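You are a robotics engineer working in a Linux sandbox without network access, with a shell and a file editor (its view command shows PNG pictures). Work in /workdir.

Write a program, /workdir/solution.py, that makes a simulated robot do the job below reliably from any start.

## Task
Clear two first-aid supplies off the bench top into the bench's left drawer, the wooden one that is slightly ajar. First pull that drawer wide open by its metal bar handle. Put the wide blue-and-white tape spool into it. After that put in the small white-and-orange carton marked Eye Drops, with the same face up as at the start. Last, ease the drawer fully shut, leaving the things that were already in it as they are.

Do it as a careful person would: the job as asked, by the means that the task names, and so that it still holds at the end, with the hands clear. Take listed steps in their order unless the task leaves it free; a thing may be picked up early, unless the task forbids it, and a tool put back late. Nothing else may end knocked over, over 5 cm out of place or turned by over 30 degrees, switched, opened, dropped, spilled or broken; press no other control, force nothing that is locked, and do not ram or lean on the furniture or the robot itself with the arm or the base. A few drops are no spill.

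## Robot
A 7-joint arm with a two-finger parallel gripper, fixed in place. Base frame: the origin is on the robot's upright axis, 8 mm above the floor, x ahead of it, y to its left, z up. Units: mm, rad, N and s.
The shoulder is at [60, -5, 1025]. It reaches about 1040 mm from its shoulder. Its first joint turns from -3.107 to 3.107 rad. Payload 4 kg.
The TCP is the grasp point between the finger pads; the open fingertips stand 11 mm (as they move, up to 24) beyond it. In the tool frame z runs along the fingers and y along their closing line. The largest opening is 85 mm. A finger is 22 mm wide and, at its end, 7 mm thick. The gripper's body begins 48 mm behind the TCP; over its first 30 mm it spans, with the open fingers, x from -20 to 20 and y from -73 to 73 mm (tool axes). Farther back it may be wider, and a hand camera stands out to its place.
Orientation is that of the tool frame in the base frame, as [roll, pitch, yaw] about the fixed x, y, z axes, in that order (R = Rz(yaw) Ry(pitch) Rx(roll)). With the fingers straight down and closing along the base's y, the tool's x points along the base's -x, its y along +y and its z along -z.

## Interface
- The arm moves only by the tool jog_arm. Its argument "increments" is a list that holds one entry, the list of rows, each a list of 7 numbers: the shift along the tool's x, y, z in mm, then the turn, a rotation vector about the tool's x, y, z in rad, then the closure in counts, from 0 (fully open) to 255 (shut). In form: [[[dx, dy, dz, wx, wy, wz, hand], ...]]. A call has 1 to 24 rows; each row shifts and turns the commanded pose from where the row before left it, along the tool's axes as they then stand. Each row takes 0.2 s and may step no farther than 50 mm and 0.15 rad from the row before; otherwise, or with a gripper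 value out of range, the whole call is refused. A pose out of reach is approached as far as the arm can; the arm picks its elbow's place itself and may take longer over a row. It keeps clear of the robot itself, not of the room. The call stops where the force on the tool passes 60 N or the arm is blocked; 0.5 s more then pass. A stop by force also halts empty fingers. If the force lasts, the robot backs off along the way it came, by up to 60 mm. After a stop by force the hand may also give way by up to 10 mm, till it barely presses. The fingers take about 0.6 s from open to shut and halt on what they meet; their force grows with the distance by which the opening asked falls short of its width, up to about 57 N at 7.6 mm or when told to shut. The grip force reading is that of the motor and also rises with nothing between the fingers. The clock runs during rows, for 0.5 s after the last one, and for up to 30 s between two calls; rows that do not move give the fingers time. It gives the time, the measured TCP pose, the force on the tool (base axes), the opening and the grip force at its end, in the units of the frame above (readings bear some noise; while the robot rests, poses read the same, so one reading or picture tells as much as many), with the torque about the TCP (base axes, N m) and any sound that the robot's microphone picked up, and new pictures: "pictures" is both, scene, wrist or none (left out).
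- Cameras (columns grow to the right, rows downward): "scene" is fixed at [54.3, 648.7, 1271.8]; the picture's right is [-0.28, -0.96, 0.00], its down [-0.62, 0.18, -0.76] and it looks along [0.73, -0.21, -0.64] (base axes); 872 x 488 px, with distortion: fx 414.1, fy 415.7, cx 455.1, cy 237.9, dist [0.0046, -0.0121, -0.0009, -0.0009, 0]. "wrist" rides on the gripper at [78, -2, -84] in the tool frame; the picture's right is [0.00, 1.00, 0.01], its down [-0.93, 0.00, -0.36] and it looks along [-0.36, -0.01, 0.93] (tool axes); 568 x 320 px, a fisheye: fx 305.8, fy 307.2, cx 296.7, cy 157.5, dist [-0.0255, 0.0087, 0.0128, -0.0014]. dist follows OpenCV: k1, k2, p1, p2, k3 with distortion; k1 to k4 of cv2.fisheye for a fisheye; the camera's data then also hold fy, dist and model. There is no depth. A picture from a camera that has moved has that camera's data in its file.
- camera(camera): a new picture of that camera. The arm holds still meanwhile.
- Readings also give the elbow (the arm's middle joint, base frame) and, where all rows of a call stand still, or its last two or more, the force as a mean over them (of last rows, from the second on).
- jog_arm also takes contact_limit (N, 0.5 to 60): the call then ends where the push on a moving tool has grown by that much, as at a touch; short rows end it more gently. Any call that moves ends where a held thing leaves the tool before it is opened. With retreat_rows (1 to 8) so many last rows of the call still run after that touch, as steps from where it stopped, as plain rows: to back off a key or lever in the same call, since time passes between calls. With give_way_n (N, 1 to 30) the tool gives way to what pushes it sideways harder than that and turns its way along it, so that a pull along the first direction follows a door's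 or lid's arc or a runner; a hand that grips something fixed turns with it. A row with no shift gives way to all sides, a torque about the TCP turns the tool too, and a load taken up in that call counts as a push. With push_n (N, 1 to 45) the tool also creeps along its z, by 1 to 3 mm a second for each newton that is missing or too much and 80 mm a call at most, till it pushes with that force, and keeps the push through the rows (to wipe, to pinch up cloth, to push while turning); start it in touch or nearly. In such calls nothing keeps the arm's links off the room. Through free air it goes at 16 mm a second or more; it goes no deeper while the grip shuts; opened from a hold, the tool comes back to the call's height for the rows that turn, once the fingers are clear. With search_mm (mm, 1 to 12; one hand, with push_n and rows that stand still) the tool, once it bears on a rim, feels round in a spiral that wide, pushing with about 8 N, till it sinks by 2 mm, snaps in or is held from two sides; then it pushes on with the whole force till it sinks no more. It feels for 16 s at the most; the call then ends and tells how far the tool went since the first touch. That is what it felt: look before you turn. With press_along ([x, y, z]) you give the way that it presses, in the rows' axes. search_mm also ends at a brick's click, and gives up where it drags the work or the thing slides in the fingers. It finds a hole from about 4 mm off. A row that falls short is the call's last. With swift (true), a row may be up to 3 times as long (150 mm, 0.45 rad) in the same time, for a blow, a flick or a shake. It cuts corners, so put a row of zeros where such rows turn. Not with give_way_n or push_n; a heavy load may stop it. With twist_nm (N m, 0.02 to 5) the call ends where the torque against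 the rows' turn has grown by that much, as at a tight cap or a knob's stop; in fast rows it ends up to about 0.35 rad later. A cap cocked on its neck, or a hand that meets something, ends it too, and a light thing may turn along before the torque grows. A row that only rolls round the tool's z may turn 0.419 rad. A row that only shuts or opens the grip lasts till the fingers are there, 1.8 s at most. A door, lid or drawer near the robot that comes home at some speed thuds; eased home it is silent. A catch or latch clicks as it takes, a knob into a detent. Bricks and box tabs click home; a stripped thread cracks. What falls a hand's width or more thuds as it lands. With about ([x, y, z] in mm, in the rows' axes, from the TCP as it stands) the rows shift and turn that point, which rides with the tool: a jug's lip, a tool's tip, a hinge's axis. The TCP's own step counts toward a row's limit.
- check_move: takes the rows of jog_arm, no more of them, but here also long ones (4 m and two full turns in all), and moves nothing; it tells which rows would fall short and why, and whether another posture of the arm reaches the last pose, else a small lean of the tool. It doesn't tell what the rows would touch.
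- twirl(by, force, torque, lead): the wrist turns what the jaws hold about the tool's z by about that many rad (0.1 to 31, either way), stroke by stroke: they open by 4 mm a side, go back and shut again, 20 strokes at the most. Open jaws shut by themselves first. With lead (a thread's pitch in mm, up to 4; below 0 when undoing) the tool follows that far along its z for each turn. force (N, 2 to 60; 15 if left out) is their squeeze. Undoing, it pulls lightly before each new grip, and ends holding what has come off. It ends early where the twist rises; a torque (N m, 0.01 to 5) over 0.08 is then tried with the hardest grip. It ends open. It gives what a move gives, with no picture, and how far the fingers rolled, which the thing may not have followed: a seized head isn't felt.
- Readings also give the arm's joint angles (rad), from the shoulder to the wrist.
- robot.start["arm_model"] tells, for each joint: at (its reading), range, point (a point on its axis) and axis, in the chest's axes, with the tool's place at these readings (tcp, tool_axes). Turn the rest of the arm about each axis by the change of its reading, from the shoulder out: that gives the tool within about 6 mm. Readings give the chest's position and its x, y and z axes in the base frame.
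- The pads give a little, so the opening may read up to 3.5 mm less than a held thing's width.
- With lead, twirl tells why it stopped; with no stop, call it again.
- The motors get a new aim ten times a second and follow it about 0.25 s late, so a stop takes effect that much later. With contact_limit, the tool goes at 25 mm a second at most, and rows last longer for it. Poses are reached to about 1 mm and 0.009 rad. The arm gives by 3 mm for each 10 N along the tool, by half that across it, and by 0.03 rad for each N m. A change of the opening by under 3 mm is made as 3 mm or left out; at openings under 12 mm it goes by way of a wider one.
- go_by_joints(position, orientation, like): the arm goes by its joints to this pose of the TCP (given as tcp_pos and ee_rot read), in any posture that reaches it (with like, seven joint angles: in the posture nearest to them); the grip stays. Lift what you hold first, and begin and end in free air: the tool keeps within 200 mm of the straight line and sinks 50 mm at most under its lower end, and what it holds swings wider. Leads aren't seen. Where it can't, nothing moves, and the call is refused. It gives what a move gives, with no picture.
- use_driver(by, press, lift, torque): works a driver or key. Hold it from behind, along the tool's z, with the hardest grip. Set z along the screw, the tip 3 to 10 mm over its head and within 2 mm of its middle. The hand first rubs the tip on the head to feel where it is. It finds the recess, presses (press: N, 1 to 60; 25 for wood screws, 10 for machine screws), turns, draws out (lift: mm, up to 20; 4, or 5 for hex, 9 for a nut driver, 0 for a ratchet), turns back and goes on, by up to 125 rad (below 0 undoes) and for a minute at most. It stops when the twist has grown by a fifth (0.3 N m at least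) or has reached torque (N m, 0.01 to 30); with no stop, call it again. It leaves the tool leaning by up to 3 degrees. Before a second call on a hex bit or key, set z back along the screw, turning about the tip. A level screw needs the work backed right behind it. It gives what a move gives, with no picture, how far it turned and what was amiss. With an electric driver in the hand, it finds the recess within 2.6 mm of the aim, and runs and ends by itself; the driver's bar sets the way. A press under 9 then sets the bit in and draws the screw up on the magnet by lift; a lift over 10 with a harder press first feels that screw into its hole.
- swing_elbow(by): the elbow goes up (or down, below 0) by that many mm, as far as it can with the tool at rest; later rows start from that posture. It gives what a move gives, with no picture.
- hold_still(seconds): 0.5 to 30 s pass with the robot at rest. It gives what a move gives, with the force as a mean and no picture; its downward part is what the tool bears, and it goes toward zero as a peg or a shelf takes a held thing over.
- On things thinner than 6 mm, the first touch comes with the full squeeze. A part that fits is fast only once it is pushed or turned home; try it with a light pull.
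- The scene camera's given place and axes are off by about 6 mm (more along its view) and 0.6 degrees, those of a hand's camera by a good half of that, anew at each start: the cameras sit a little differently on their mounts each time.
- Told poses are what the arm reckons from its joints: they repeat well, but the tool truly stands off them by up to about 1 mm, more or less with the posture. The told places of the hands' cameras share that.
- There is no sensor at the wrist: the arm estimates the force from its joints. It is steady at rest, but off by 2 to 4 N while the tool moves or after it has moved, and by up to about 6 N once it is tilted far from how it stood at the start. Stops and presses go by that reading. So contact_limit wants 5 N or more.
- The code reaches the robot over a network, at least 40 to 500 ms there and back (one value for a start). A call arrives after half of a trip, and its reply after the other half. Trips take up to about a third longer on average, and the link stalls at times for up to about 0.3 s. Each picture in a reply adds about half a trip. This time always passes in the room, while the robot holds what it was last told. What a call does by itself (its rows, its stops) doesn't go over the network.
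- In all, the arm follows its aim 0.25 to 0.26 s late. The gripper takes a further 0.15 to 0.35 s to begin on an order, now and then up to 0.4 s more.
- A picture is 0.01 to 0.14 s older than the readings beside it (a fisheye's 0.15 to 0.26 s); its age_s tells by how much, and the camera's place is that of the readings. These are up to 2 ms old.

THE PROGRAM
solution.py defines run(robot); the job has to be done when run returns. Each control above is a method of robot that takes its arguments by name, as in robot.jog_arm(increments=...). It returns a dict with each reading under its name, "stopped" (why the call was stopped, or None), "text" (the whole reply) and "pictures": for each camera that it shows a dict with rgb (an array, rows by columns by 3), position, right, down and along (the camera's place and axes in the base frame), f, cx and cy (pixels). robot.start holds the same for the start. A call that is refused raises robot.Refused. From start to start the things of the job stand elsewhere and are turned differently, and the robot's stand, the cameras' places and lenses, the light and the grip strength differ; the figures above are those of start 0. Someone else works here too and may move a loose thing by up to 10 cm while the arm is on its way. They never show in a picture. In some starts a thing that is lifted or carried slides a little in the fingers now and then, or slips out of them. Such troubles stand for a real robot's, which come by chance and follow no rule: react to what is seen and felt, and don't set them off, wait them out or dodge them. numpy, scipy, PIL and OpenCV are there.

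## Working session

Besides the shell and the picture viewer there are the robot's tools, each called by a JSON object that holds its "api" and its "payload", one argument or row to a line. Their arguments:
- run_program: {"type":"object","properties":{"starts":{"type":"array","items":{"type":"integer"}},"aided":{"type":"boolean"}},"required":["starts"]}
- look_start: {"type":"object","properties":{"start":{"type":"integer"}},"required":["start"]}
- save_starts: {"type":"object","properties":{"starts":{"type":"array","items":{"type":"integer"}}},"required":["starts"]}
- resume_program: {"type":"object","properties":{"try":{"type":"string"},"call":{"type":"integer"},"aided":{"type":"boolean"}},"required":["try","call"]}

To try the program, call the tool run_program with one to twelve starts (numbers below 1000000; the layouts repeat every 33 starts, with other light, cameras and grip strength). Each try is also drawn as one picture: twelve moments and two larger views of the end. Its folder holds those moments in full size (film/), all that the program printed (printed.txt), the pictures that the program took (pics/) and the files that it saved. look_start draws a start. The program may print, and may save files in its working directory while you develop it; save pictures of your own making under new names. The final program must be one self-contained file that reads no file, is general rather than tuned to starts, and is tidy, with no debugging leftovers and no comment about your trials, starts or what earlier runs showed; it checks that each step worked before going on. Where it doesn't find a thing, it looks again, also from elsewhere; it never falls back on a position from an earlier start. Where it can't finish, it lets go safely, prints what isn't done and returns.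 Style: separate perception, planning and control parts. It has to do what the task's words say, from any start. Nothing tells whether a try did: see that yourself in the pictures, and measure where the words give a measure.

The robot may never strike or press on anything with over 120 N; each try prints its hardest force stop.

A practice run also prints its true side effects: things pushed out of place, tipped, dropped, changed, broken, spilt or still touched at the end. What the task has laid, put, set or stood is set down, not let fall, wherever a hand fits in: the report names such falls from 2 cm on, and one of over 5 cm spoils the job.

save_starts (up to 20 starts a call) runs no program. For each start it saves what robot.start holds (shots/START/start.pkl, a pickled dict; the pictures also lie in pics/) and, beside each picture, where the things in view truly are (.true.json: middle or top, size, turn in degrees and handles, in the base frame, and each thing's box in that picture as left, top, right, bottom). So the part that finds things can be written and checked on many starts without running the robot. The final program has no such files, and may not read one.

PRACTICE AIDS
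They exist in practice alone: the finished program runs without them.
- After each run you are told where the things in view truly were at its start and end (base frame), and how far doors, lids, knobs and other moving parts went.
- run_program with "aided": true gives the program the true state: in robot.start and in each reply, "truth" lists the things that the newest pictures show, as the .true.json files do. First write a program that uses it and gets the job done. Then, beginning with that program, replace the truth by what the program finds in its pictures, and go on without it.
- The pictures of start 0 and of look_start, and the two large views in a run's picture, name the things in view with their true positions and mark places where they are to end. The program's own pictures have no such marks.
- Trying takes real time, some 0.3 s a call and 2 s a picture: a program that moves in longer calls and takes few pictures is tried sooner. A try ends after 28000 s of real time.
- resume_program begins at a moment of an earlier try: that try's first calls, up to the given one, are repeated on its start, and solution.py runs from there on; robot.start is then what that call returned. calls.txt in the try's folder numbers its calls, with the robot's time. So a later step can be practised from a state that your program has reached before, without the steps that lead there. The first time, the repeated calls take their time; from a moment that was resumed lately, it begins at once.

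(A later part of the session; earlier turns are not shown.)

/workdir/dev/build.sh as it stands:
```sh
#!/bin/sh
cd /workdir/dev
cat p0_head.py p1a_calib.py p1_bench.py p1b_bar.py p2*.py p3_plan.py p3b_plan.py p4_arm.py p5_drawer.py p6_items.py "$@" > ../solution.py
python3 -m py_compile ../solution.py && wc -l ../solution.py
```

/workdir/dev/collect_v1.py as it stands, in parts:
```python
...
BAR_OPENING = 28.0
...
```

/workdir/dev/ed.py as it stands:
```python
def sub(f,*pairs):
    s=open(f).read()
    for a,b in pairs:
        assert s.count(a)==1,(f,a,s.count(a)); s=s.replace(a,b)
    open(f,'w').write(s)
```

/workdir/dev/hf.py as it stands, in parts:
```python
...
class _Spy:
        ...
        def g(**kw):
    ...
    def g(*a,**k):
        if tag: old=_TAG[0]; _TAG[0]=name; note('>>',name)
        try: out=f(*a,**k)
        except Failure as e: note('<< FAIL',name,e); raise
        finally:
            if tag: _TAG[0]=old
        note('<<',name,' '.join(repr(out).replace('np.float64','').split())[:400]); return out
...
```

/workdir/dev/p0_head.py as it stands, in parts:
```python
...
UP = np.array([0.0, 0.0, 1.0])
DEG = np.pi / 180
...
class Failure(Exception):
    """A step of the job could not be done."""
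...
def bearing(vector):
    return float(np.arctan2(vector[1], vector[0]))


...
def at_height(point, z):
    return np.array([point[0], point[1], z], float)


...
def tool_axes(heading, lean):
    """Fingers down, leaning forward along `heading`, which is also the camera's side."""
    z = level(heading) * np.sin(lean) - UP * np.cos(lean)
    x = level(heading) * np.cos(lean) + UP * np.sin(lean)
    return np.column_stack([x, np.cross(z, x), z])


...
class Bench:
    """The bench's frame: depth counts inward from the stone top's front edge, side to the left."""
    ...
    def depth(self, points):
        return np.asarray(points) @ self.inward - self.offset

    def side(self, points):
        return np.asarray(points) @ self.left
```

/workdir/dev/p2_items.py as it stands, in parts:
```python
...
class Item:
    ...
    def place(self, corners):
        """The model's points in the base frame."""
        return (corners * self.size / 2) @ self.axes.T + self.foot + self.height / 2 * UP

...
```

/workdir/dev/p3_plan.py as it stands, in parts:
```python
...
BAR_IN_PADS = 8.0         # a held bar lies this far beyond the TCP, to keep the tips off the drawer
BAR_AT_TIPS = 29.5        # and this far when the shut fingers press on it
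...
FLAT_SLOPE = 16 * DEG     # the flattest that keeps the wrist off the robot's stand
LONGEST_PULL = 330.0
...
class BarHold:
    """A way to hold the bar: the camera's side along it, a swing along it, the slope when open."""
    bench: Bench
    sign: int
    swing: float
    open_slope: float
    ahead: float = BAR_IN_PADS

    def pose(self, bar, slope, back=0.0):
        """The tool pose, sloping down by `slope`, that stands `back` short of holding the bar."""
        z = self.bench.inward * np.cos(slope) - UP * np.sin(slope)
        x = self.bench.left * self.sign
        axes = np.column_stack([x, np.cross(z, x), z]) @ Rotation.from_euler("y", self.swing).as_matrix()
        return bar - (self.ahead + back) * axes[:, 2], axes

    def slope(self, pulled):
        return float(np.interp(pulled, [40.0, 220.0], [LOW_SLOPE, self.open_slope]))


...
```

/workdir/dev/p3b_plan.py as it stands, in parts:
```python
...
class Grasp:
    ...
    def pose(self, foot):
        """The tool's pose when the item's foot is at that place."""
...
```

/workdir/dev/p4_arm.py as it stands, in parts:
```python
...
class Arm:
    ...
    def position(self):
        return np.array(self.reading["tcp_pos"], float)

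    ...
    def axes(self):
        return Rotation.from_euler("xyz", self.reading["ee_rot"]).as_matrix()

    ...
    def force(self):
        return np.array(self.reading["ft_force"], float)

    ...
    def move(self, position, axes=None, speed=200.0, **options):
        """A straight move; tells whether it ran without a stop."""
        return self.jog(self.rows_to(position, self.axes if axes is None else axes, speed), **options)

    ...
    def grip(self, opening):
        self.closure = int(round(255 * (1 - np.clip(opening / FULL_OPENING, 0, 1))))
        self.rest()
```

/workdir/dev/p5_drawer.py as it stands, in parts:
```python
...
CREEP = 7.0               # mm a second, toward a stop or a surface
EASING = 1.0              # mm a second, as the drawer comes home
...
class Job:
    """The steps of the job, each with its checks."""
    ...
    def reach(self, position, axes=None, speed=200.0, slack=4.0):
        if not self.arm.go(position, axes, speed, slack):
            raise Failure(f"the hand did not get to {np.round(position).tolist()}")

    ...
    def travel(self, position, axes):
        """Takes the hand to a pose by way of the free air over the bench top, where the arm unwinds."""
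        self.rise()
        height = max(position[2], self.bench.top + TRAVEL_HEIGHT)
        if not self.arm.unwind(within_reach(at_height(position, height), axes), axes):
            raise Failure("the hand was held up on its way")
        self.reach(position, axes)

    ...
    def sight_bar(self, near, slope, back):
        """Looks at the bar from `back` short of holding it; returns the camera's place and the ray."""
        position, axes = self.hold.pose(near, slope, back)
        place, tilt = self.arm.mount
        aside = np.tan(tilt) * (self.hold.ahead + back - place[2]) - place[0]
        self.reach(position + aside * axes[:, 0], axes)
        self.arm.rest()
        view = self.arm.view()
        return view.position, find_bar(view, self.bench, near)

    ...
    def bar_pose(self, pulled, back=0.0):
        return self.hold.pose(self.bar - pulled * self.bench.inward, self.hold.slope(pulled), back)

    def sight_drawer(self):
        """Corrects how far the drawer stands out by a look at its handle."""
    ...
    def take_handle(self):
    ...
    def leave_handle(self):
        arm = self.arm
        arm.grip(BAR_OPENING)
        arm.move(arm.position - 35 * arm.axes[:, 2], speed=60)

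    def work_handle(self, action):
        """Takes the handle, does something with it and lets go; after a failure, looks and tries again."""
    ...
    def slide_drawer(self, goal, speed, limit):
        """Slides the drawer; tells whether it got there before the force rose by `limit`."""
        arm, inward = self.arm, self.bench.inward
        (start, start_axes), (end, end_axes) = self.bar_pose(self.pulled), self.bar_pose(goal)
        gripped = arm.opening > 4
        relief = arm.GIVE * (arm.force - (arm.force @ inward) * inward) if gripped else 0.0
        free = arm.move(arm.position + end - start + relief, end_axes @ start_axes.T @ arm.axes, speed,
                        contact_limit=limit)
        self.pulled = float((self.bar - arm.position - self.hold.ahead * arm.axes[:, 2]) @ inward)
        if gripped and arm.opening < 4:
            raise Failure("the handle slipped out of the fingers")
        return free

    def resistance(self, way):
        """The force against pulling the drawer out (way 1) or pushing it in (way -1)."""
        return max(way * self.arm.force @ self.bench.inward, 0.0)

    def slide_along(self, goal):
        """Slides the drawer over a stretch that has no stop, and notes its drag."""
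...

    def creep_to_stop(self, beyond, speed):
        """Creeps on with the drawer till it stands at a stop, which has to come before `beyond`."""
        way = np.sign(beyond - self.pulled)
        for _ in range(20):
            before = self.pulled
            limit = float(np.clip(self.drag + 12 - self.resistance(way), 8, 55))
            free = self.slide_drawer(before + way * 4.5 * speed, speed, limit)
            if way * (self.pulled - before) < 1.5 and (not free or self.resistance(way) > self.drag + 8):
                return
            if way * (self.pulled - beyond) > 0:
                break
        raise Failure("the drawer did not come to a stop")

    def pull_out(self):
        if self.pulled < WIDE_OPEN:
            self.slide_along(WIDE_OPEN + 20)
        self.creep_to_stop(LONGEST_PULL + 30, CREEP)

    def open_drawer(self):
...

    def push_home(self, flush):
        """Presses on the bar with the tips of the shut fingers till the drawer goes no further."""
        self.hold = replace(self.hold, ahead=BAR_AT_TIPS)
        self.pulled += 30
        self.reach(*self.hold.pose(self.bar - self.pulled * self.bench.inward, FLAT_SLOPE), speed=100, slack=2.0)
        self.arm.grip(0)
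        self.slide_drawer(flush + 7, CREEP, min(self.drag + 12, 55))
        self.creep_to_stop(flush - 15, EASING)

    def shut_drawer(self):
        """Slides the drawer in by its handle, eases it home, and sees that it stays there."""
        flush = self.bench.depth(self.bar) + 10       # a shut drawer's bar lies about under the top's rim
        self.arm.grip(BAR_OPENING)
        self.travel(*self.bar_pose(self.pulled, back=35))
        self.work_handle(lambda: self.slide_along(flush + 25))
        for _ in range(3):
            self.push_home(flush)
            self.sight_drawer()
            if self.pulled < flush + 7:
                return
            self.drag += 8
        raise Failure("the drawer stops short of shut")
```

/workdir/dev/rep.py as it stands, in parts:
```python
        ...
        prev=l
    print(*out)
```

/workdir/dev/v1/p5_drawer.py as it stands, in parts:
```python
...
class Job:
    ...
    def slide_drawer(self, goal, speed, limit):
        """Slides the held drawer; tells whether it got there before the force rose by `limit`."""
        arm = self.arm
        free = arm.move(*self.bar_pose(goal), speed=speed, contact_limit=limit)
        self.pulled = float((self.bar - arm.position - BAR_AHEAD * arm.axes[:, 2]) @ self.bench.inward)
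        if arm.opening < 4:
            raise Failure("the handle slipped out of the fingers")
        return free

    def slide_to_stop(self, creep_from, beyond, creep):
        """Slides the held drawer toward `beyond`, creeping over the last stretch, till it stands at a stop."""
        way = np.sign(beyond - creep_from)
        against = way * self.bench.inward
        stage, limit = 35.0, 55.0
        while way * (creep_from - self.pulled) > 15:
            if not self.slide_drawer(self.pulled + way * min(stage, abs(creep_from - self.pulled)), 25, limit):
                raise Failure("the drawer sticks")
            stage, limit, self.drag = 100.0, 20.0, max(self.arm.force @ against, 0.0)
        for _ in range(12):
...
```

```bash
cd /workdir/dev && python3 rep.py 044 | cut -c1-420; f=../runs/044_start61/trace.txt; grep "meeting_point\|find_handle\|plan_bar_hold" $f | cut -c1-250; sed -n '/>> shut_drawer/,$p' $f | grep -v "^>> slide_d\|^<< slide_d" | cut -c1-200
```

```text
044_start61 | lean8 m16 sq24.6 slid1/tilt0 | lean16 m16 [FAIL take the carton is no longer where it was seen] lean32 m12 sq17.5 slid0/tilt0 [FAIL creep_to_stop the drawer did not come to a stop]
044_start64 | lean20 m17 sq22.0 slid1/tilt0 | lean16 m24 [FAIL take the carton is no longer where it was seen] lean0 m21 sq16.3 slid2/tilt0 shut-2.7 shut1.1
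044_start65 | lean20 m24 sq19.7 slid0/tilt0 | lean8 m26 sq18.0 slid1/tilt0 shut-5.0 shut-0.6
044_start66 | lean20 m24 sq20.6 slid0/tilt0 | lean4 m14 sq15.6 slid0/tilt0 shut-5.7 shut-3.0
044_start67 | lean24 m84 sq18.9 slid1/tilt0 lean0 m14 sq21.5 slid1/tilt1 | lean0 m14 sq18.4 slid1/tilt0 THUD@436.7 shut-2.5 shut1.2
044_start68 | lean0 m28 sq19.8 slid1/tilt0 | lean8 m27 sq10.6 [stopped in row 5: the held thing left the tool @255.0] [FAIL carry the item slipped out of the fingers] [FAIL set_down the item slipped out of the fingers] lean4 m28 sq10.8 slid2/tilt2 shut-1.1 shut1.7
044_start69 | lean28 m26 sq20.5 slid0/tilt0 lean0 m14 sq16.3 slid0/tilt0 | lean28 m16 sq11.6 slid1/tilt0 shut-0.7 shut-0.2
044_start70 | lean0 m18 sq26.3 slid0/tilt0 | lean4 m21 sq20.7 slid0/tilt1 shut-1.9 shut-0.7
044_start71 | lean32 m20 sq19.2 slid1/tilt1 | lean32 m71 [FAIL take the carton is no longer where it was seen] lean40 m66 sq6.1 slid3/tilt8 lean0 m16 sq6.5 [stopped in row 4: the held thing left the tool @378.0] [FAIL carry the item slipped out of the fingers] [FAIL move_item the item slipped out of the fingers] lean0 m16 sq5.7 shut-2.2 shut0.4
044_start72 | lean0 m14 sq22.0 slid2/tilt1 | lean12 m12 sq15.6 slid3/tilt0 [!! go_by_joints it found no way there; nothing moved] shut-3.4 shut0.2
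044_start73 | lean28 m16 sq6.3 slid1/tilt0 | lean16 m26 sq8.2 slid1/tilt0 shut-3.0 shut-0.5
044_start74 | lean20 m22 sq20.6 slid2/tilt0 | lean0 m28 sq21.5 slid0/tilt0 shut-4.0 shut-0.9
>> find_handle
<< plan_bar_hold BarHold(bench=Bench(yaw=(-0.6809342762100891), offset=(526.909864759445), top=(768.5430079894345)), sign=1, swing=0.0, open_slope=0.9599310885968813, ahead=8.0)
<< meeting_point (array([712.9, 128. , 658.1]), 1.453977342881214)
<< find_handle array([712.9, 128. , 658.1])
>> shut_drawer
    jog 1  t 394.6 [744.7, 344.9, 821.2] F [-0.7, -3.7, -1.4] w 28.5 0.0 q [ 0.6  1.   0.4  1.  -0.4  0.8  0.2]  
    jog 2  t 395.8 [744.5, 344.8, 858.9] F [-2.3, -2.3, -2.3] w 28.5 0.1 q [ 0.6  1.   0.4  0.9 -0.4  0.8  0.2]  
    jog 1  t 396.8 [744.8, 345.2, 897.4] F [-0.6, -1.5, -3.7] w 28.5 0.0 q [ 0.6  1.   0.4  0.9 -0.4  0.9  0.2]  
    go_   t 400.5 [458.4, 334.7, 899.2] F [-2.4, -1.1, 1.1] w 28.5 0.1 q [ 1.2  0.7  0.3  1.6  0.5  1.  -0.4]  
    jog 6  t 402.6 [458.0, 332.9, 693.2] F [-2.7, -1.0, 0.2] w 28.5 0.2 q [ 1.2  1.1  0.3  1.6  0.5  0.7 -0.6]  
>> work_handle
>> take_handle
    jog 1  t 403.6 [458.1, 332.7, 692.7] F [-3.4, -1.8, 0.0] w 28.5 0.1 q [ 1.2  1.1  0.3  1.6  0.5  0.7 -0.6]  
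    jog 1  t 404.6 [458.1, 333.7, 694.0] F [-3.8, -2.0, -0.9] w 28.5 0.0 q [ 1.2  1.1  0.3  1.6  0.5  0.7 -0.6]  
    jog 8 {'contact_limit': 12} t 407.0 [473.8, 322.3, 664.2] F [-2.4, -2.3, 0.0] w 28.5 0.0 q [ 1.2  1.2  0.3  1.6  0.5  0.6 -0.6]  
    jog 1  t 408.4 [476.1, 320.7, 666.2] F [-0.6, -3.0, 1.5] w 10.5 66.1 q [ 1.2  1.2  0.3  1.6  0.6  0.6 -0.6]  
<< take_handle None
>> slide_along
    jog 8 {'contact_limit': 55.0} t 410.9 [481.9, 315.9, 666.2] F [-32.4, 12.0, 6.5] w 10.5 65.6 q [ 1.2  1.1  0.3  1.6  0.6  0.6 -0.6]  
    jog 20 {'contact_limit': 20.0} t 415.7 [560.0, 253.0, 665.6] F [-31.1, 14.0, 4.0] w 10.5 66.0 q [ 1.   1.2  0.4  1.6  0.6  0.5 -0.5]  
    jog 20 {'contact_limit': 20.0} t 420.5 [636.9, 191.0, 663.3] F [-28.9, 14.5, -4.0] w 10.5 65.9 q [ 1.1  1.3  0.6  1.5  0.7  0.4 -0.6]  
    jog 20 {'contact_limit': 20.0} t 425.4 [714.6, 128.5, 662.3] F [-27.5, 17.7, -6.3] w 10.5 66.0 q [ 1.   1.5  0.7  1.4  0.7  0.4 -0.7]  
<< slide_along None
>> leave_handle
    jog 1  t 427.2 [714.6, 128.4, 662.3] F [-2.7, -0.8, -0.3] w 27.6 0.0 q [ 1.   1.5  0.7  1.4  0.7  0.4 -0.7]  
    jog 3  t 428.7 [706.2, 124.8, 693.6] F [-1.4, -0.6, 1.0] w 27.6 0.0 q [ 1.   1.4  0.7  1.5  0.7  0.4 -0.7]  
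<< leave_handle None
<< work_handle None
>> push_home
    jog 3  t 430.1 [672.1, 161.3, 664.1] F [-1.5, -1.9, -0.1] w 27.6 0.0 q [ 1.2  1.7  0.9  1.3  0.7  0.6 -0.9]  
    jog 1  t 431.2 [672.1, 161.4, 663.7] F [-1.8, -1.9, 0.2] w 27.6 0.0 q [ 1.2  1.7  0.8  1.3  0.7  0.6 -0.9]  
    jog 1  t 432.2 [673.4, 159.3, 666.1] F [-1.4, -0.8, -0.3] w 27.6 0.1 q [ 1.2  1.7  0.9  1.3  0.7  0.6 -0.9]  
    jog 1  t 433.7 [673.3, 159.5, 666.2] F [-1.4, -0.8, -0.2] w 0.0 52.4 q [ 1.2  1.7  0.9  1.3  0.7  0.6 -0.9]  
    jog 24 {'contact_limit': np.float64(44.5)} t 439.3 [696.9, 142.0, 666.5] F [-7.4, 0.7, 1.9] w 0.0 52.8 q [ 1.2  1.7  0.9  1.3  0.7  0.6 -0.9]  
    jog 19 {'contact_limit': np.float64(44.5)} t 443.9 [707.6, 138.7, 666.8] F [-32.3, 13.3, 4.2] w 0.0 55.7 q [ 1.1  1.7  0.9  1.3  0.7  0.6 -0.9]  
>> creep_to_stop
    jog 23 {'contact_limit': 11.0} t 449.4 [712.0, 136.1, 666.9] F [-28.4, 14.7, 4.8] w 0.0 55.4 q [ 1.1  1.7  0.9  1.3  0.7  0.6 -0.9]  
    jog 23 {'contact_limit': 13.2} t 454.8 [716.0, 133.6, 667.1] F [-27.1, 15.8, 1.7] w 0.0 53.1 q [ 1.1  1.7  0.9  1.3  0.7  0.6 -0.9]  
    jog 23 {'contact_limit': 13.5} t 458.5 [730.0, 119.9, 679.0] F [-2.1, -1.0, -0.6] w 0.0 52.6 q [ 1.1  1.7  0.9  1.3  0.7  0.6 -0.9] stopped in row 14: TOUCH 
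    jog 23 {'contact_limit': 43.5} t 463.9 [733.8, 117.2, 679.9] F [-2.0, 0.3, -0.7] w 0.0 53.4 q [ 1.1  1.7  0.9  1.3  0.7  0.5 -0.9]  
    jog 23 {'contact_limit': 42.8} t 469.3 [738.0, 114.2, 680.6] F [-2.3, 0.3, 0.4] w 0.0 52.7 q [ 1.1  1.7  0.9  1.3  0.7  0.5 -0.9]  
    jog 23 {'contact_limit': 42.5} t 474.8 [741.4, 110.1, 681.5] F [-2.0, 0.4, 1.3] w 0.0 52.6 q [ 1.1  1.7  0.9  1.3  0.7  0.5 -0.9]  
<< FAIL creep_to_stop the drawer did not come to a stop
<< FAIL push_home the drawer did not come to a stop
<< FAIL shut_drawer the drawer did not come to a stop
>> give_up
>> let_go
<< let_go None
    jog 1  t 476.2 [741.5, 110.3, 681.6] F [-1.6, 0.0, 1.6] w 8.1 0.1 q [ 1.1  1.7  0.9  1.3  0.7  0.5 -0.9]  
    jog 12 {'contact_limit': 10} t 479.4 [696.8, 147.4, 697.5] F [-1.7, -1.4, 1.1] w 8.1 0.1 q [ 1.2  1.7  0.9  1.4  0.7  0.6 -0.9]  
<< give_up None
```

View /workdir/runs/044_start61/film.png

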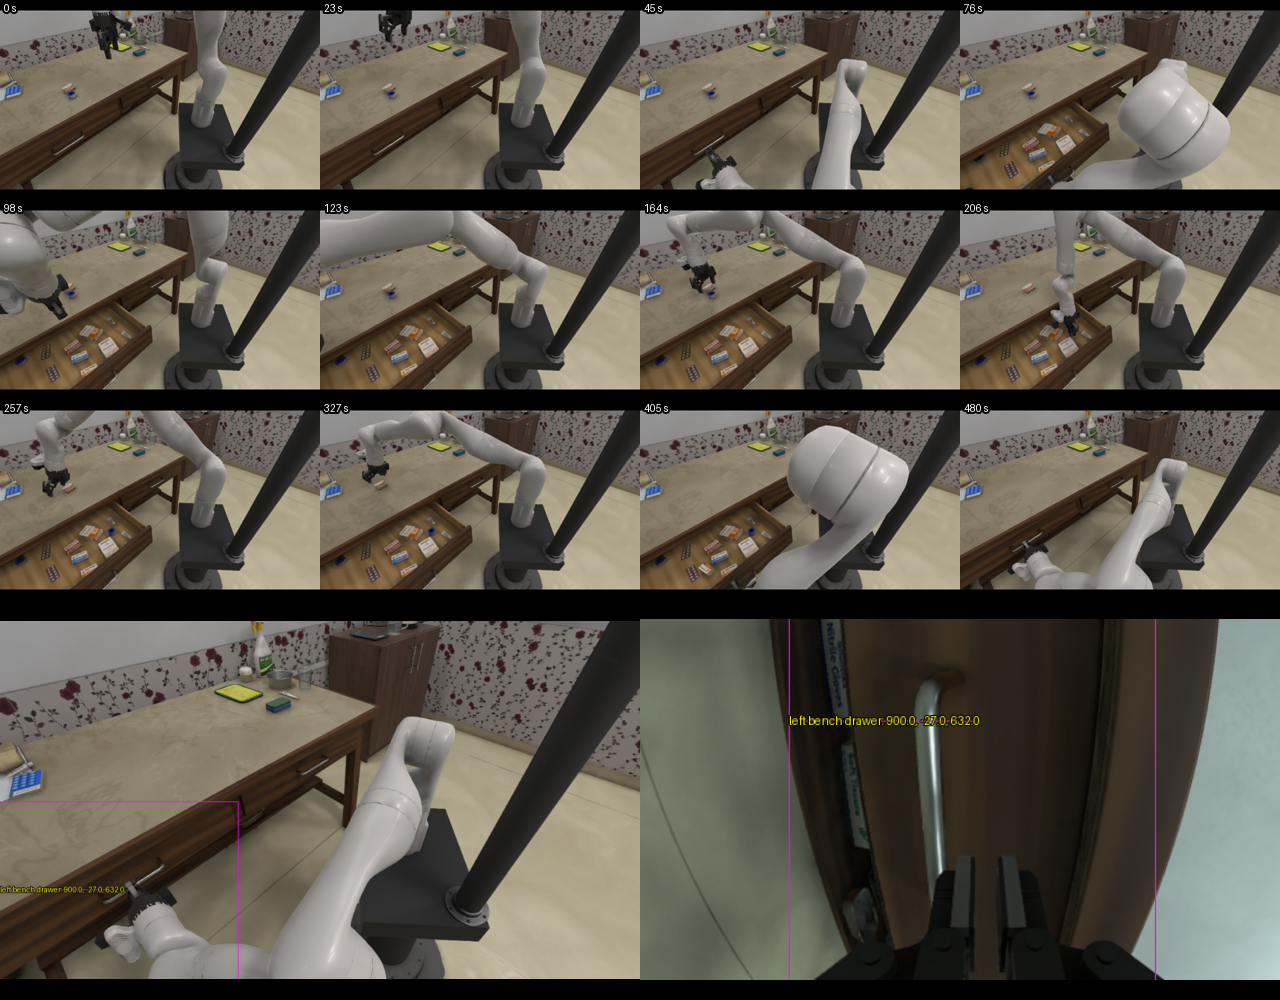

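```bash
cd /workdir/dev; diff <(cat p0_head.py p1a_calib.py p1_bench.py p1b_bar.py p2*.py p3_plan.py p3b_plan.py p4_arm.py p5_drawer.py p6_items.py hooks.py) ../solution.py && echo same; cat x_push.py; echo ------; cat x_thud.py; echo -----; tail -22 ../runs/044_start61/calls.txt | cut -c1-120; grep -n "" ../runs/044_start61/calls.txt | sed -n '28,52p' | cut -c1-110; sed -n '/>> work_handle/,/<< work_handle/p' ../runs/044_start61/trace.txt | head -14 | cut -c1-150
```

```text
same


def run(robot):
    np.set_printoptions(suppress=True,precision=1)
    A=Arm(robot); A.closure=255
    z=A.axes[:,2]; inward=unit(at_height(z,0)); R=A.axes; P=A.position; x=R[:,0]
    def now():
        r=robot.camera(camera='scene'); t=[t for t in r['truth'] if 'left bench' in t['name']]
        return t[0]['now'],np.array(t[0]['handles'][0])
    def reopen():
        A.move(A.position-60*z,R); n,h=now(); A.grip(28); A.move(h-60*z,R); A.move(h-8*z,R,speed=40); A.grip(0)
        A.move(A.position-(22-n)*inward,speed=25); A.grip(28); A.move(A.position-60*z,R); A.grip(0)
    for name,off in (('up20',20*UP),('up35',35*UP),('cam side',250*x),('mid up 40',125*x+40*UP),('on bar',125*x+10*UP-30*inward)):
        A.move(A.position-30*z,R); A.move(P+off-70*z,R); A.move(P+off,R,speed=40); out=[]
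        A.move(A.position+14*inward,speed=20,contact_limit=15)
        for k in range(12):
            free=A.move(A.position+5*inward,speed=7,contact_limit=15); f=-A.force@inward
            out.append('%.0f:%.1f/%.0fN%s'%(A.position@inward,now()[0],f,'T'*('thud' in A.reading['text'])))
            if f>24 or not free: break
        print(name,A.position[2],*out); reopen()
------


def run(robot):
    A=Arm(robot); A.closure=255
    z=A.axes[:,2]; inward=unit(at_height(A.axes[:,1],0)); inward*=np.sign(inward@z); R=A.axes
    H=A.position; home=H@inward
    rng=np.random.default_rng(1)
    def now(): return [t for t in robot.camera(camera='wrist')['truth'] if 'left bench' in t['name']][0]['now']
    for mode,v in (('gap',2),('light',3),('hard',3),('gap',0.7)):
        out=[]
        for k in range(24):
            d=rng.uniform(10,14)
            A.grip(28 if A.opening>6 else 3); A.move(H-8*z,R); A.grip(28); A.move(H+21*z,R,speed=40); A.grip(0); A.move(A.position-d*inward,speed=25)
            goal=H+21*z+14*inward
            if mode=='gap':
                A.grip(28); A.move(H-(d+2)*inward,R,speed=60); A.grip(3); goal=H+10*inward
            elif mode=='light':
                w=A.opening; A.grip(w+6); A.grip(w-2)
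            rows=A.rows_to(goal,R,v); h=''
            for i in range(0,len(rows),24):
                free=A.jog(rows[i:i+24],contact_limit=35); h+='T'*('thud' in A.reading['text'])
                if not free or -A.force@inward>35: break
            out.append('%.0f%s'%(abs(now()),h))
        print(mode,v,sum('T' in o for o in out),'|',*out)
-----
258 407.0 s jog_arm
259 408.4 s jog_arm
260 410.9 s jog_arm
261 415.7 s jog_arm
262 420.5 s jog_arm
263 425.4 s jog_arm
264 427.2 s jog_arm
265 428.7 s jog_arm
266 430.1 s jog_arm
267 431.2 s jog_arm
268 432.2 s jog_arm
269 433.7 s jog_arm
270 439.3 s jog_arm
271 443.9 s jog_arm
272 449.4 s jog_arm
273 454.8 s jog_arm
274 458.5 s jog_arm
275 463.9 s jog_arm
276 469.3 s jog_arm
277 474.8 s jog_arm
278 476.2 s jog_arm
279 479.4 s jog_arm
28:28 44.8 s jog_arm
29:29 45.9 s jog_arm
30:30 46.2 s camera
31:31 47.8 s jog_arm
32:32 48.8 s jog_arm
33:33 49.1 s camera
34:34 50.9 s jog_arm
35:35 52.2 s jog_arm
36:36 54.4 s jog_arm
37:37 55.9 s jog_arm
38:38 58.3 s jog_arm
39:39 63.2 s jog_arm
40:40 68.0 s jog_arm
41:41 70.4 s jog_arm
42:42 75.8 s jog_arm
43:43 81.4 s jog_arm
44:44 87.1 s jog_arm
45:45 88.5 s jog_arm
46:46 89.9 s jog_arm
47:47 92.2 s jog_arm
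48:48 93.4 s jog_arm
49:49 95.4 s jog_arm
50:50 98.2 s jog_arm
51:51 101.5 s go_by_joints
52:52 105.5 s go_by_joints
>> work_handle
>> take_handle
    jog 1  t 50.9 [654.0, 186.1, 707.5] F [-4.1, -0.1, -0.3] w 27.6 0.0 q [ 1.2  1.4  0.9  1.5  0.3  0.4 -0.4]  
    jog 2  t 52.2 [685.6, 150.2, 682.3] F [-2.8, 0.2, 1.1] w 27.6 0.0 q [ 1.1  1.5  0.9  1.5  0.4  0.4 -0.4]  
    jog 7 {'contact_limit': 12} t 54.4 [707.0, 133.0, 662.0] F [-2.4, 0.2, 0.6] w 27.6 0.1 q [ 1.1  1.5  0.9  1.4  0.4  0.3 -0.4]  
    jog 1  t 55.9 [707.6, 132.4, 663.5] F [-0.6, -1.3, 3.0] w 10.5 65.2 q [ 1.1  1.5  0.9  1.4  0.4  0.3 -0.4]  
<< take_handle None
>> pull_out
>> slide_along
>> slide_drawer
    jog 8 {'contact_limit': 55.0} t 58.3 [693.0, 144.2, 663.6] F [29.1, -11.5, -0.7] w 10.5 65.3 q [ 1.1  1.5  0.9  1.4  0.3  0.4 -0.4]  
<< slide_drawer True
>> slide_drawer
    jog 20 {'contact_limit': 20.0} t 63.2 [618.1, 204.4, 665.6] F [24.8, -17.8, 0.2] w 10.5 65.6 q [ 1.2  1.4  0.7  1.5  0.3  0.4 -0.4]  
```

```bash
cd /workdir/dev && cat > x_aim.py <<'E'


def run(robot):
    np.set_printoptions(suppress=True,precision=1)
    J=Job(robot); A=J.arm; A.closure=255
    J.bench=B=Bench(-0.6809342762100891,526.909864759445,768.5430079894345); J.bar=np.array([712.9,128.,658.1]); J.drag=32.5
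    H=BarHold(B,1,0.0,0.96); flush=B.depth(J.bar)+10
    def now(): return [t for t in robot.camera(camera='wrist')['truth'] if 'left bench' in t['name']][0]['now']
    J.hold=H; J.leave_handle()
    for gap,dz in [(g,d) for g in (5,0) for d in (0,4,-4,-8)]:
        J.hold=replace(H,ahead=BAR_AT_TIPS); J.pulled=now()-41.5+30
        p,R=J.hold.pose(J.bar-J.pulled*B.inward,FLAT_SLOPE)
        J.reach(p+dz*UP,R,speed=100,slack=2.0); A.grip(gap); z0=A.position[2]; out=['z%+.1f'%(z0-p[2])]
        J.slide_drawer(flush+7,CREEP,44)
        for k in range(8):
            out.append('%.0f/%+.1f/w%.1f/F%.0f,%.0f/s%.0f'%(J.pulled-flush,A.position[2]-p[2],A.opening,J.resistance(-1),A.force[2],-np.arcsin(A.axes[2,2])/DEG))
            b=J.pulled; free=J.slide_drawer(b-4.5,EASING,float(np.clip(J.drag+12-J.resistance(-1),8,55)))
            if not free or J.resistance(-1)<10 or J.resistance(-1)>J.drag+8: break
        out.append('%.0f/%+.1f/F%.0f'%(J.pulled-flush,A.position[2]-p[2],J.resistance(-1)))
        A.move(A.position-60*A.axes[:,2],speed=60)
        n=now(); print('gap',gap,'dz',dz,'-> %.1f |'%n,*out)
        J.hold=H; J.pulled=n-41.5; J.take_handle(); J.slide_drawer(10,25,55); J.leave_handle()
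E
./build.sh x_aim.py
```

```text
1637 ../solution.py
```

{"api": "resume_program", "payload": {
  "try": "044_start61",
  "call": 37,
  "aided": true
}}

```text
start 61: the program ran to its end; ended at 537 s after 163 calls; force stops 0; side effects: none; picture: runs/045_start61/film.png
truly, at the start (base frame, mm): left bench drawer middle [880.0, -10.0, 632.0], slid to 41.5 (shut 0.0, open 343.0); tape spool middle [776.0, -110.0, 786.0], turned 29.0 degrees; eye drop carton middle [826.0, -168.0, 788.0], turned -108.0 degrees
truly, at the end (base frame, mm): left bench drawer middle [885.0, -14.0, 632.0], slid to 34.8 (shut 0.0, open 343.0); tape spool middle [776.0, -110.0, 786.0], turned 29.0 degrees; eye drop carton middle [826.0, -168.0, 788.0], turned -108.0 degrees
truly, parts that move: left bench drawer slides from 0 (shut) to 343 (open) mm: 41.5 at the start, -0 to 56.2 on the way, 34.8 at the end
gap 5 dz 0 -> 55.9 | z-0.3 21/-5.7/w10.5/F23,-1/s17 17/-6.9/w9.9/F24,-1/s17 14/-7.8/w9.9/F24,-4/s17 9/-9.3/w9.9/F24,-3/s17 -0/-11.9/w12.3/F13,-6/s17 -1/-11.9/w12.3/F22,-3/s17 -2/-12.2/w12.0/F29,-0/s16 -5/-12.5/w11.7/F33,-1/s16 -10/-12.5/F33
gap 5 dz 4 -> 0.0 | z+4.0 27/+6.2/w5.7/F33,5/s17 23/+6.4/w5.7/F33,3/s17 18/+6.8/w5.7/F33,4/s17 13/+7.2/w5.7/F33,3/s17 8/+7.5/w6.0/F32,0/s17 3/+7.7/w5.7/F32,0/s17 -2/+8.1/w6.0/F34,-2/s17 -2/+8.5/F7
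gap 5 dz -4 -> 0.0 | z-4.1 26/+0.2/w4.5/F32,10/s17 21/+0.5/w4.8/F32,9/s17 16/+0.4/w5.1/F32,6/s17 11/+0.5/w5.7/F33,6/s17 7/+0.6/w5.7/F34,4/s17 1/+0.8/w5.1/F34,4/s17 -0/+1.1/w5.1/F40,4/s17 -1/+0.2/F5
gap 5 dz -8 -> 15.5 | z-8.4 27/-14.1/w6.3/F33,-6/s17 23/-14.8/w6.3/F33,-6/s17 19/-16.5/w6.3/F32,-5/s17 14/-17.4/w6.3/F32,-4/s17 9/-19.0/w6.0/F32,-4/s17 2/-24.2/F1
gap 0 dz 0 -> 23.7 | z+0.6 26/+1.1/w0.0/F31,5/s17 8/+12.7/F1
gap 0 dz 4 -> 35.2 | z+4.6 8/+10.6/w0.0/F3,6/s16 2/+8.9/F2
gap 0 dz -4 -> 0.0 | z-3.3 25/-3.4/w0.0/F31,4/s17 20/-3.2/w0.0/F31,3/s17 16/-3.0/w0.0/F31,2/s17 11/-2.8/w0.0/F30,2/s17 5/+0.5/w0.0/F31,4/s17 1/+0.9/w0.0/F31,2/s17 -0/+1.4/w0.0/F40,4/s17 -24/+11.5/F2
gap 0 dz -8 -> -0.0 | z-8.0 26/-12.1/w0.0/F33,-4/s16 22/-12.0/w0.0/F33,-4/s16 16/-12.1/w0.0/F32,-5/s16 12/-11.9/w0.0/F33,-6/s17 7/-11.8/w0.0/F33,-9/s17 2/-11.7/w0.0/F32,-10/s17 -2/-11.9/w0.0/F33,-10/s17 -2/-11.8/F42
```

```bash
cd /workdir/dev && cat > x_grip.py <<'E'


def run(robot):
    np.set_printoptions(suppress=True,precision=1)
    J=Job(robot); A=J.arm; A.closure=255
    J.bench=B=Bench(-0.6809342762100891,526.909864759445,768.5430079894345); J.bar=np.array([712.9,128.,658.1]); J.drag=32.5
    H=BarHold(B,1,0.0,0.96); flush=B.depth(J.bar)+10
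    def now(): return [t for t in robot.camera(camera='wrist')['truth'] if 'left bench' in t['name']][0]['now']
    J.hold=H; J.leave_handle()
    for slope,ahead in [(33,8),(33,13),(25,8),(25,13),(16,8),(16,13)]:
        J.hold=replace(H,ahead=ahead); J.hold.slope=lambda p,s=slope:s*DEG; J.pulled=now()-41.5
        J.take_handle()
        if J.pulled<flush+20: J.slide_drawer(flush+35,25,55)
        J.slide_drawer(J.pulled-35,25,55); J.slide_drawer(flush+7,CREEP,20); out=[]
        try: J.creep_to_stop(flush-15,EASING)
        except Failure as e: out.append(e)
        out.append('stop %.1f now %.1f F%.0f,%.0f w%.1f'%(J.pulled-flush,now(),J.resistance(-1),A.force[2],A.opening))
        A.grip(BAR_OPENING); out.append('| open %.1f F%.0f,%.0f'%(now(),J.resistance(-1),A.force[2]))
        A.move(A.position-35*A.axes[:,2],speed=60)
        print(slope,ahead,*out,'| back %.1f'%now())
E
./build.sh x_grip.py; ls v1; grep -n "def shut_drawer" -A22 collect_v1.py v1/*.py | head -70
```

```text
1635 ../solution.py
data.py
hooks.py
p0_head.py
p1_bench.py
p1a_calib.py
p1b_bar.py
p2_items.py
p3_plan.py
p3b_plan.py
p4_arm.py
p5_drawer.py
p6_items.py
v1/p5_drawer.py:204:    def shut_drawer(self):
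v1/p5_drawer.py-205-        flush = self.bench.depth(self.bar) + 10       # a shut drawer's bar lies about under the top's rim
v1/p5_drawer.py-206-        self.arm.grip(BAR_OPENING)
v1/p5_drawer.py-207-        self.travel(*self.bar_pose(self.pulled, back=35))
v1/p5_drawer.py-208-        self.work_drawer(flush + 15, flush - 30, 3.0, lambda: self.pulled < min(flush + 12, -5))
v1/p5_drawer.py-209-        note('SHUT', self.pulled - flush)
v1/p5_drawer.py-210-        self.reach(*self.bar_pose(self.pulled, back=150), slack=10.0)
v1/p5_drawer.py-211-
```

{"api": "resume_program", "payload": {
  "try": "044_start61",
  "call": 37,
  "aided": true
}}

```text
start 61: the program ran to its end; ended at 437 s after 136 calls; force stops 0; side effects: bench left drawer is still touched; picture: runs/046_start61/film.png
truly, at the start (base frame, mm): left bench drawer middle [880.0, -10.0, 632.0], slid to 41.5 (shut 0.0, open 343.0); tape spool middle [776.0, -110.0, 786.0], turned 29.0 degrees; eye drop carton middle [826.0, -168.0, 788.0], turned -108.0 degrees
truly, at the end (base frame, mm): left bench drawer middle [912.0, -36.0, 632.0], slid to 0.0 (shut 0.0, open 343.0); tape spool middle [776.0, -110.0, 786.0], turned 29.0 degrees; eye drop carton middle [826.0, -168.0, 788.0], turned -108.0 degrees
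truly, parts that move: left bench drawer slides from 0 (shut) to 343 (open) mm: 41.5 at the start, -0 to 41.5 on the way, 0 at the end
33 8 the drawer did not come to a stop stop -16.1 now 6.4 F33,-3 w7.2 | open 7.6 F6,-1 | back 7.6
33 13 the drawer did not come to a stop stop -15.8 now -0.0 F47,-8 w9.9 | open 0.3 F2,-2 | back 0.3
25 8 the drawer did not come to a stop stop -20.4 now 0.0 F0,2 w11.7 | open 0.0 F5,0 | back 0.0
25 13 the drawer did not come to a stop stop -15.8 now -0.0 F40,-5 w9.9 | open 0.0 F1,2 | back -0.0
16 8 the drawer did not come to a stop stop -20.6 now 0.0 F2,-0 w12.0 | open -0.0 F4,-2 | back 0.0
16 13 the drawer did not come to a stop stop -15.6 now -0.0 F37,-2 w9.9 | open 0.0 F2,-2 | back 0.0
```

```bash
cd /workdir/dev && python3 - <<'E'
s=open('x_aim.py').read()
s=s.replace("[(g,d) for g in (5,0) for d in (0,4,-4,-8)]","[(0,d) for d in (0,4,-4,8,-8)]")
s=s.replace("p,R=J.hold.pose(J.bar-J.pulled*B.inward,FLAT_SLOPE)","p,R=J.hold.pose(J.bar-J.pulled*B.inward,FLAT_SLOPE); R=tool_axes(B.yaw,np.pi/2-FLAT_SLOPE)")
s=s.replace("A.force[2],-np.arcsin(A.axes[2,2])/DEG","A.force[2],B.side(A.position-p)")
open('x_aim2.py','w').write(s)
E
./build.sh x_aim2.py
```

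```text
1637 ../solution.py
```

{"api": "resume_program", "payload": {
  "try": "044_start61",
  "call": 37,
  "aided": true
}}

```text
start 61: the program ran to its end; ended at 385 s after 101 calls; force stops 0; side effects: none; picture: runs/047_start61/film.png
truly, at the start (base frame, mm): left bench drawer middle [880.0, -10.0, 632.0], slid to 41.5 (shut 0.0, open 343.0); tape spool middle [776.0, -110.0, 786.0], turned 29.0 degrees; eye drop carton middle [826.0, -168.0, 788.0], turned -108.0 degrees
truly, at the end (base frame, mm): left bench drawer middle [885.0, -15.0, 632.0], slid to 34.6 (shut 0.0, open 343.0); tape spool middle [776.0, -110.0, 786.0], turned 29.0 degrees; eye drop carton middle [826.0, -168.0, 788.0], turned -108.0 degrees
truly, parts that move: left bench drawer slides from 0 (shut) to 343 (open) mm: 41.5 at the start, -0 to 41.5 on the way, 34.6 at the end
gap 0 dz 0 -> 0.0 | z+0.4 25/+3.0/w0.0/F34,6/s6 21/+3.2/w0.0/F33,5/s6 16/+4.1/w0.0/F33,5/s7 12/+4.6/w0.0/F32,3/s7 7/+4.9/w0.0/F32,3/s7 2/+5.7/w0.0/F32,4/s8 -2/+6.6/w0.0/F35,4/s9 -2/+7.1/F3
gap 0 dz 4 -> 0.0 | z+4.1 26/+6.5/w0.0/F34,5/s6 21/+6.9/w0.0/F33,4/s6 17/+7.4/w0.0/F33,3/s7 12/+7.9/w0.0/F32,2/s7 6/+8.8/w0.0/F33,3/s8 2/+9.5/w0.0/F34,3/s8 -3/+10.6/w0.0/F33,2/s9 -27/+11.4/F1
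gap 0 dz -4 -> 0.0 | z-4.0 25/-0.9/w0.0/F35,4/s5 20/-0.5/w0.0/F35,4/s5 15/-0.0/w0.0/F34,4/s6 10/+0.8/w0.0/F35,2/s7 6/+1.8/w0.0/F33,1/s8 1/+2.3/w0.0/F34,1/s8 -1/+3.0/w0.0/F40,2/s8 -0/+3.5/F5
gap 0 dz 8 -> 34.8 | z+8.1 8/+9.6/w0.0/F3,-0/s-0 3/+10.7/F3
gap 0 dz -8 -> -0.0 | z-7.9 25/-5.3/w0.0/F32,6/s6 20/-5.1/w0.0/F32,4/s6 16/-4.5/w0.0/F33,3/s6 10/-3.9/w0.0/F33,3/s7 6/-3.2/w0.0/F33,3/s8 1/-2.6/w0.0/F33,4/s8 1/-1.2/F42
```

```bash
cd /workdir/dev && python3 - <<'E'
from ed import sub
sub('p3_plan.py',
('    open_slope: float\n    ahead: float = BAR_IN_PADS\n','    open_slope: float\n'),
('''        return bar - (self.ahead + back) * axes[:, 2], axes
''','''        return bar - (BAR_IN_PADS + back) * axes[:, 2], axes

    def pressing_pose(self, bar):
        """The shut fingertips' width lies across the bar; a little low, as they ride up under load."""
        z = self.pose(bar, FLAT_SLOPE)[1][:, 2]
        return bar - BAR_AT_TIPS * z - 4 * UP, tool_axes(bearing(z), np.arccos(-z[2]))
'''))
s=open('p5_drawer.py').read()
a=s.index('    def push_home(')
s=s[:a]+'''    def push_home(self, flush):
        """Presses on the bar till the drawer goes no further; tells whether that was near `flush`."""
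        arm = self.arm
        self.pulled += 30
        self.reach(*self.hold.pressing_pose(self.bar - self.pulled * self.bench.inward), speed=100, slack=2.0)
        arm.grip(0)
        self.press_drawer(flush + 7, CREEP, min(self.drag + 12, 55))
        stopped = self.creep_to_stop(self.press_drawer, flush - 10, EASING)
        arm.move(arm.position - 40 * arm.axes[:, 2], speed=60)
        return stopped and self.pulled < flush + 7

    def shut_drawer(self):
        """Slides the drawer in by its handle, eases it home, and sees that it stays there."""
        flush = self.bench.depth(self.bar) + 10       # a shut drawer's bar lies about under the top's rim
        self.arm.grip(BAR_OPENING)
        self.travel(*self.bar_pose(self.pulled, back=35))
        self.work_handle(lambda: self.slide_along(flush + 25))
        for _ in range(4):
            felt_home = self.push_home(flush)
            self.sight_drawer()
            if felt_home and self.pulled < flush + 7:
                return
            self.drag += 6
        raise Failure("the drawer stops short of shut")
'''
open('p5_drawer.py','w').write(s)
sub('p5_drawer.py',
('(self.hold.ahead + back - place[2])','(BAR_IN_PADS + back - place[2])'),
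('"""Slides the drawer; tells whether','"""Slides the drawer by the held bar; tells whether'),
('''        gripped = arm.opening > 4
        relief = arm.GIVE * (arm.force - (arm.force @ inward) * inward) if gripped else 0.0
''','''        relief = arm.GIVE * (arm.force - (arm.force @ inward) * inward)
'''),
('self.hold.ahead * arm.axes','BAR_IN_PADS * arm.axes'),
('''        if gripped and arm.opening < 4:
            raise Failure("the handle slipped out of the fingers")
        return free
''','''        if arm.opening < 4:
            raise Failure("the handle slipped out of the fingers")
        return free

    def press_drawer(self, goal, speed, limit):
        """Like `slide_drawer`, with the tips of the shut fingers against the bar."""
        arm, inward = self.arm, self.bench.inward
        touch, _ = self.hold.pressing_pose(self.bar)
        free = arm.move(at_height(arm.position + (self.pulled - goal) * inward, touch[2]), speed=speed,
                        contact_limit=limit)
        self.pulled = float((touch - arm.position) @ inward)
        return free
'''),
('''    def creep_to_stop(self, beyond, speed):
        """Creeps on with the drawer till it stands at a stop, which has to come before `beyond`."""''',
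'''    def creep_to_stop(self, shift, beyond, speed):
        """Creeps on with the drawer; tells whether it came to stand at a stop before `beyond`."""'''),
('''            free = self.slide_drawer(before + way * 4.5 * speed, speed, limit)
            if way * (self.pulled - before) < 1.5 and (not free or self.resistance(way) > self.drag + 8):
                return
            if way * (self.pulled - beyond) > 0:
                break
        raise Failure("the drawer did not come to a stop")
''','''            free = shift(before + way * 4.5 * speed, speed, limit)
            if way * (self.pulled - beyond) > 0:
                break
            if way * (self.pulled - before) < 1.5 and (not free or self.resistance(way) > self.drag + 8):
                return True
        return False
'''),
('''        self.creep_to_stop(LONGEST_PULL + 30, CREEP)
''','''        if not self.creep_to_stop(self.slide_drawer, LONGEST_PULL + 30, CREEP):
            raise Failure("the drawer did not come to its stop")
'''))
E
./build.sh hooks.py; tail -3 p5_drawer.py; head -3 p6_items.py
cat > t_sw.py <<'E'
import glob,re,sys,numpy as np
R={}
for f in sorted(glob.glob('/workdir/runs/0[34]*/trace.txt')):
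    s=open(f).read(); m=re.findall(r'sign=(-?\d), swing=([-\d.]+)',s)
    if not m or '>> shut_drawer' not in s: continue
    F=[np.hypot(float(a),float(b)) for a,b in re.findall(r"'contact_limit': 20.0\} t [\d.]+ \[.*?\] F \[([-\d.]+), ([-\d.]+)",s)]
    R[int(f.split('start')[1].split('/')[0])]=(round(float(m[-1][1])*57.3),round(np.median(F)))
print(sorted(R.items()))
E
python3 t_sw.py
```

```text
1696 ../solution.py
                return
            self.drag += 6
        raise Failure("the drawer stops short of shut")

    # -- finding the spool and the carton

[(3, (-20, 8)), (23, (-30, 6)), (28, (0, 13)), (30, (-10, 8)), (31, (0, 31)), (32, (0, 3)), (33, (-10, 5)), (34, (0, 3)), (35, (0, 5)), (36, (-20, 6)), (37, (-10, 25)), (38, (10, 9)), (39, (0, 33)), (40, (0, 14)), (41, (10, 4)), (42, (0, 4)), (43, (0, 3)), (45, (10, 19)), (46, (0, 5)), (47, (0, 5)), (48, (0, 7)), (49, (0, 31)), (50, (0, 2)), (51, (-10, 4)), (52, (10, 28)), (53, (-10, 5)), (54, (0, 5)), (55, (10, 5)), (57, (0, 12)), (58, (-10, 3)), (59, (-10, 34)), (60, (0, 13)), (61, (0, 32)), (62, (-10, 3)), (63, (0, 3)), (64, (0, 3)), (65, (0, 31)), (66, (0, 34)), (67, (0, 16)), (68, (0, 8)), (69, (-20, 2)), (70, (-10, 8)), (71, (10, 14)), (72, (0, 3)), (73, (0, 7)), (74, (0, 5))]
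```

```bash
cd /workdir/dev && python3 - <<'E'
from ed import sub
sub('rep.py',("    print(*out)","""    G=pickle.load(open(d+'/log.pkl','rb'))
    for n in('tape spool','eye drop carton'):
        T=[t for g in G for t in g['truth'] or [] if t['name']==n]
        if T: out.append('END:%s tilt%s->%s dz%.0f'%(n[0],T[0]['tilt'],T[-1]['tilt'],T[-1]['centre'][2]-T[0]['centre'][2]))
    print(*out)"""))
E
python3 rep.py 044 | grep -o "^044_start[0-9]*\|END.*" | paste - -; python3 t_ev.py 044_start71 80 | cut -c1-160 | tail -30
```

```text
044_start61	END:t tilt0->0 dz-172 END:e tilt0->0 dz49
044_start64	END:t tilt0->0 dz-155 END:e tilt0->0 dz-156
044_start65	END:t tilt0->0 dz-142 END:e tilt0->0 dz-143
044_start66	END:t tilt0->0 dz-160 END:e tilt0->0 dz-160
044_start67	END:t tilt0->0 dz-138 END:e tilt0->0 dz-139
044_start68	END:t tilt0->0 dz-164 END:e tilt0->0 dz-164
044_start69	END:t tilt0->0 dz-143 END:e tilt0->0 dz-144
044_start70	END:t tilt0->0 dz-154 END:e tilt0->0 dz-154
044_start71	END:t tilt0->0 dz-144 END:e tilt0->0 dz-144
044_start72	END:t tilt0->0 dz-165 END:e tilt0->0 dz-165
044_start73	END:t tilt0->0 dz-160 END:e tilt0->0 dz-160
044_start74	END:t tilt0->0 dz-165 END:e tilt0->0 dz-166
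== 044_start71
```

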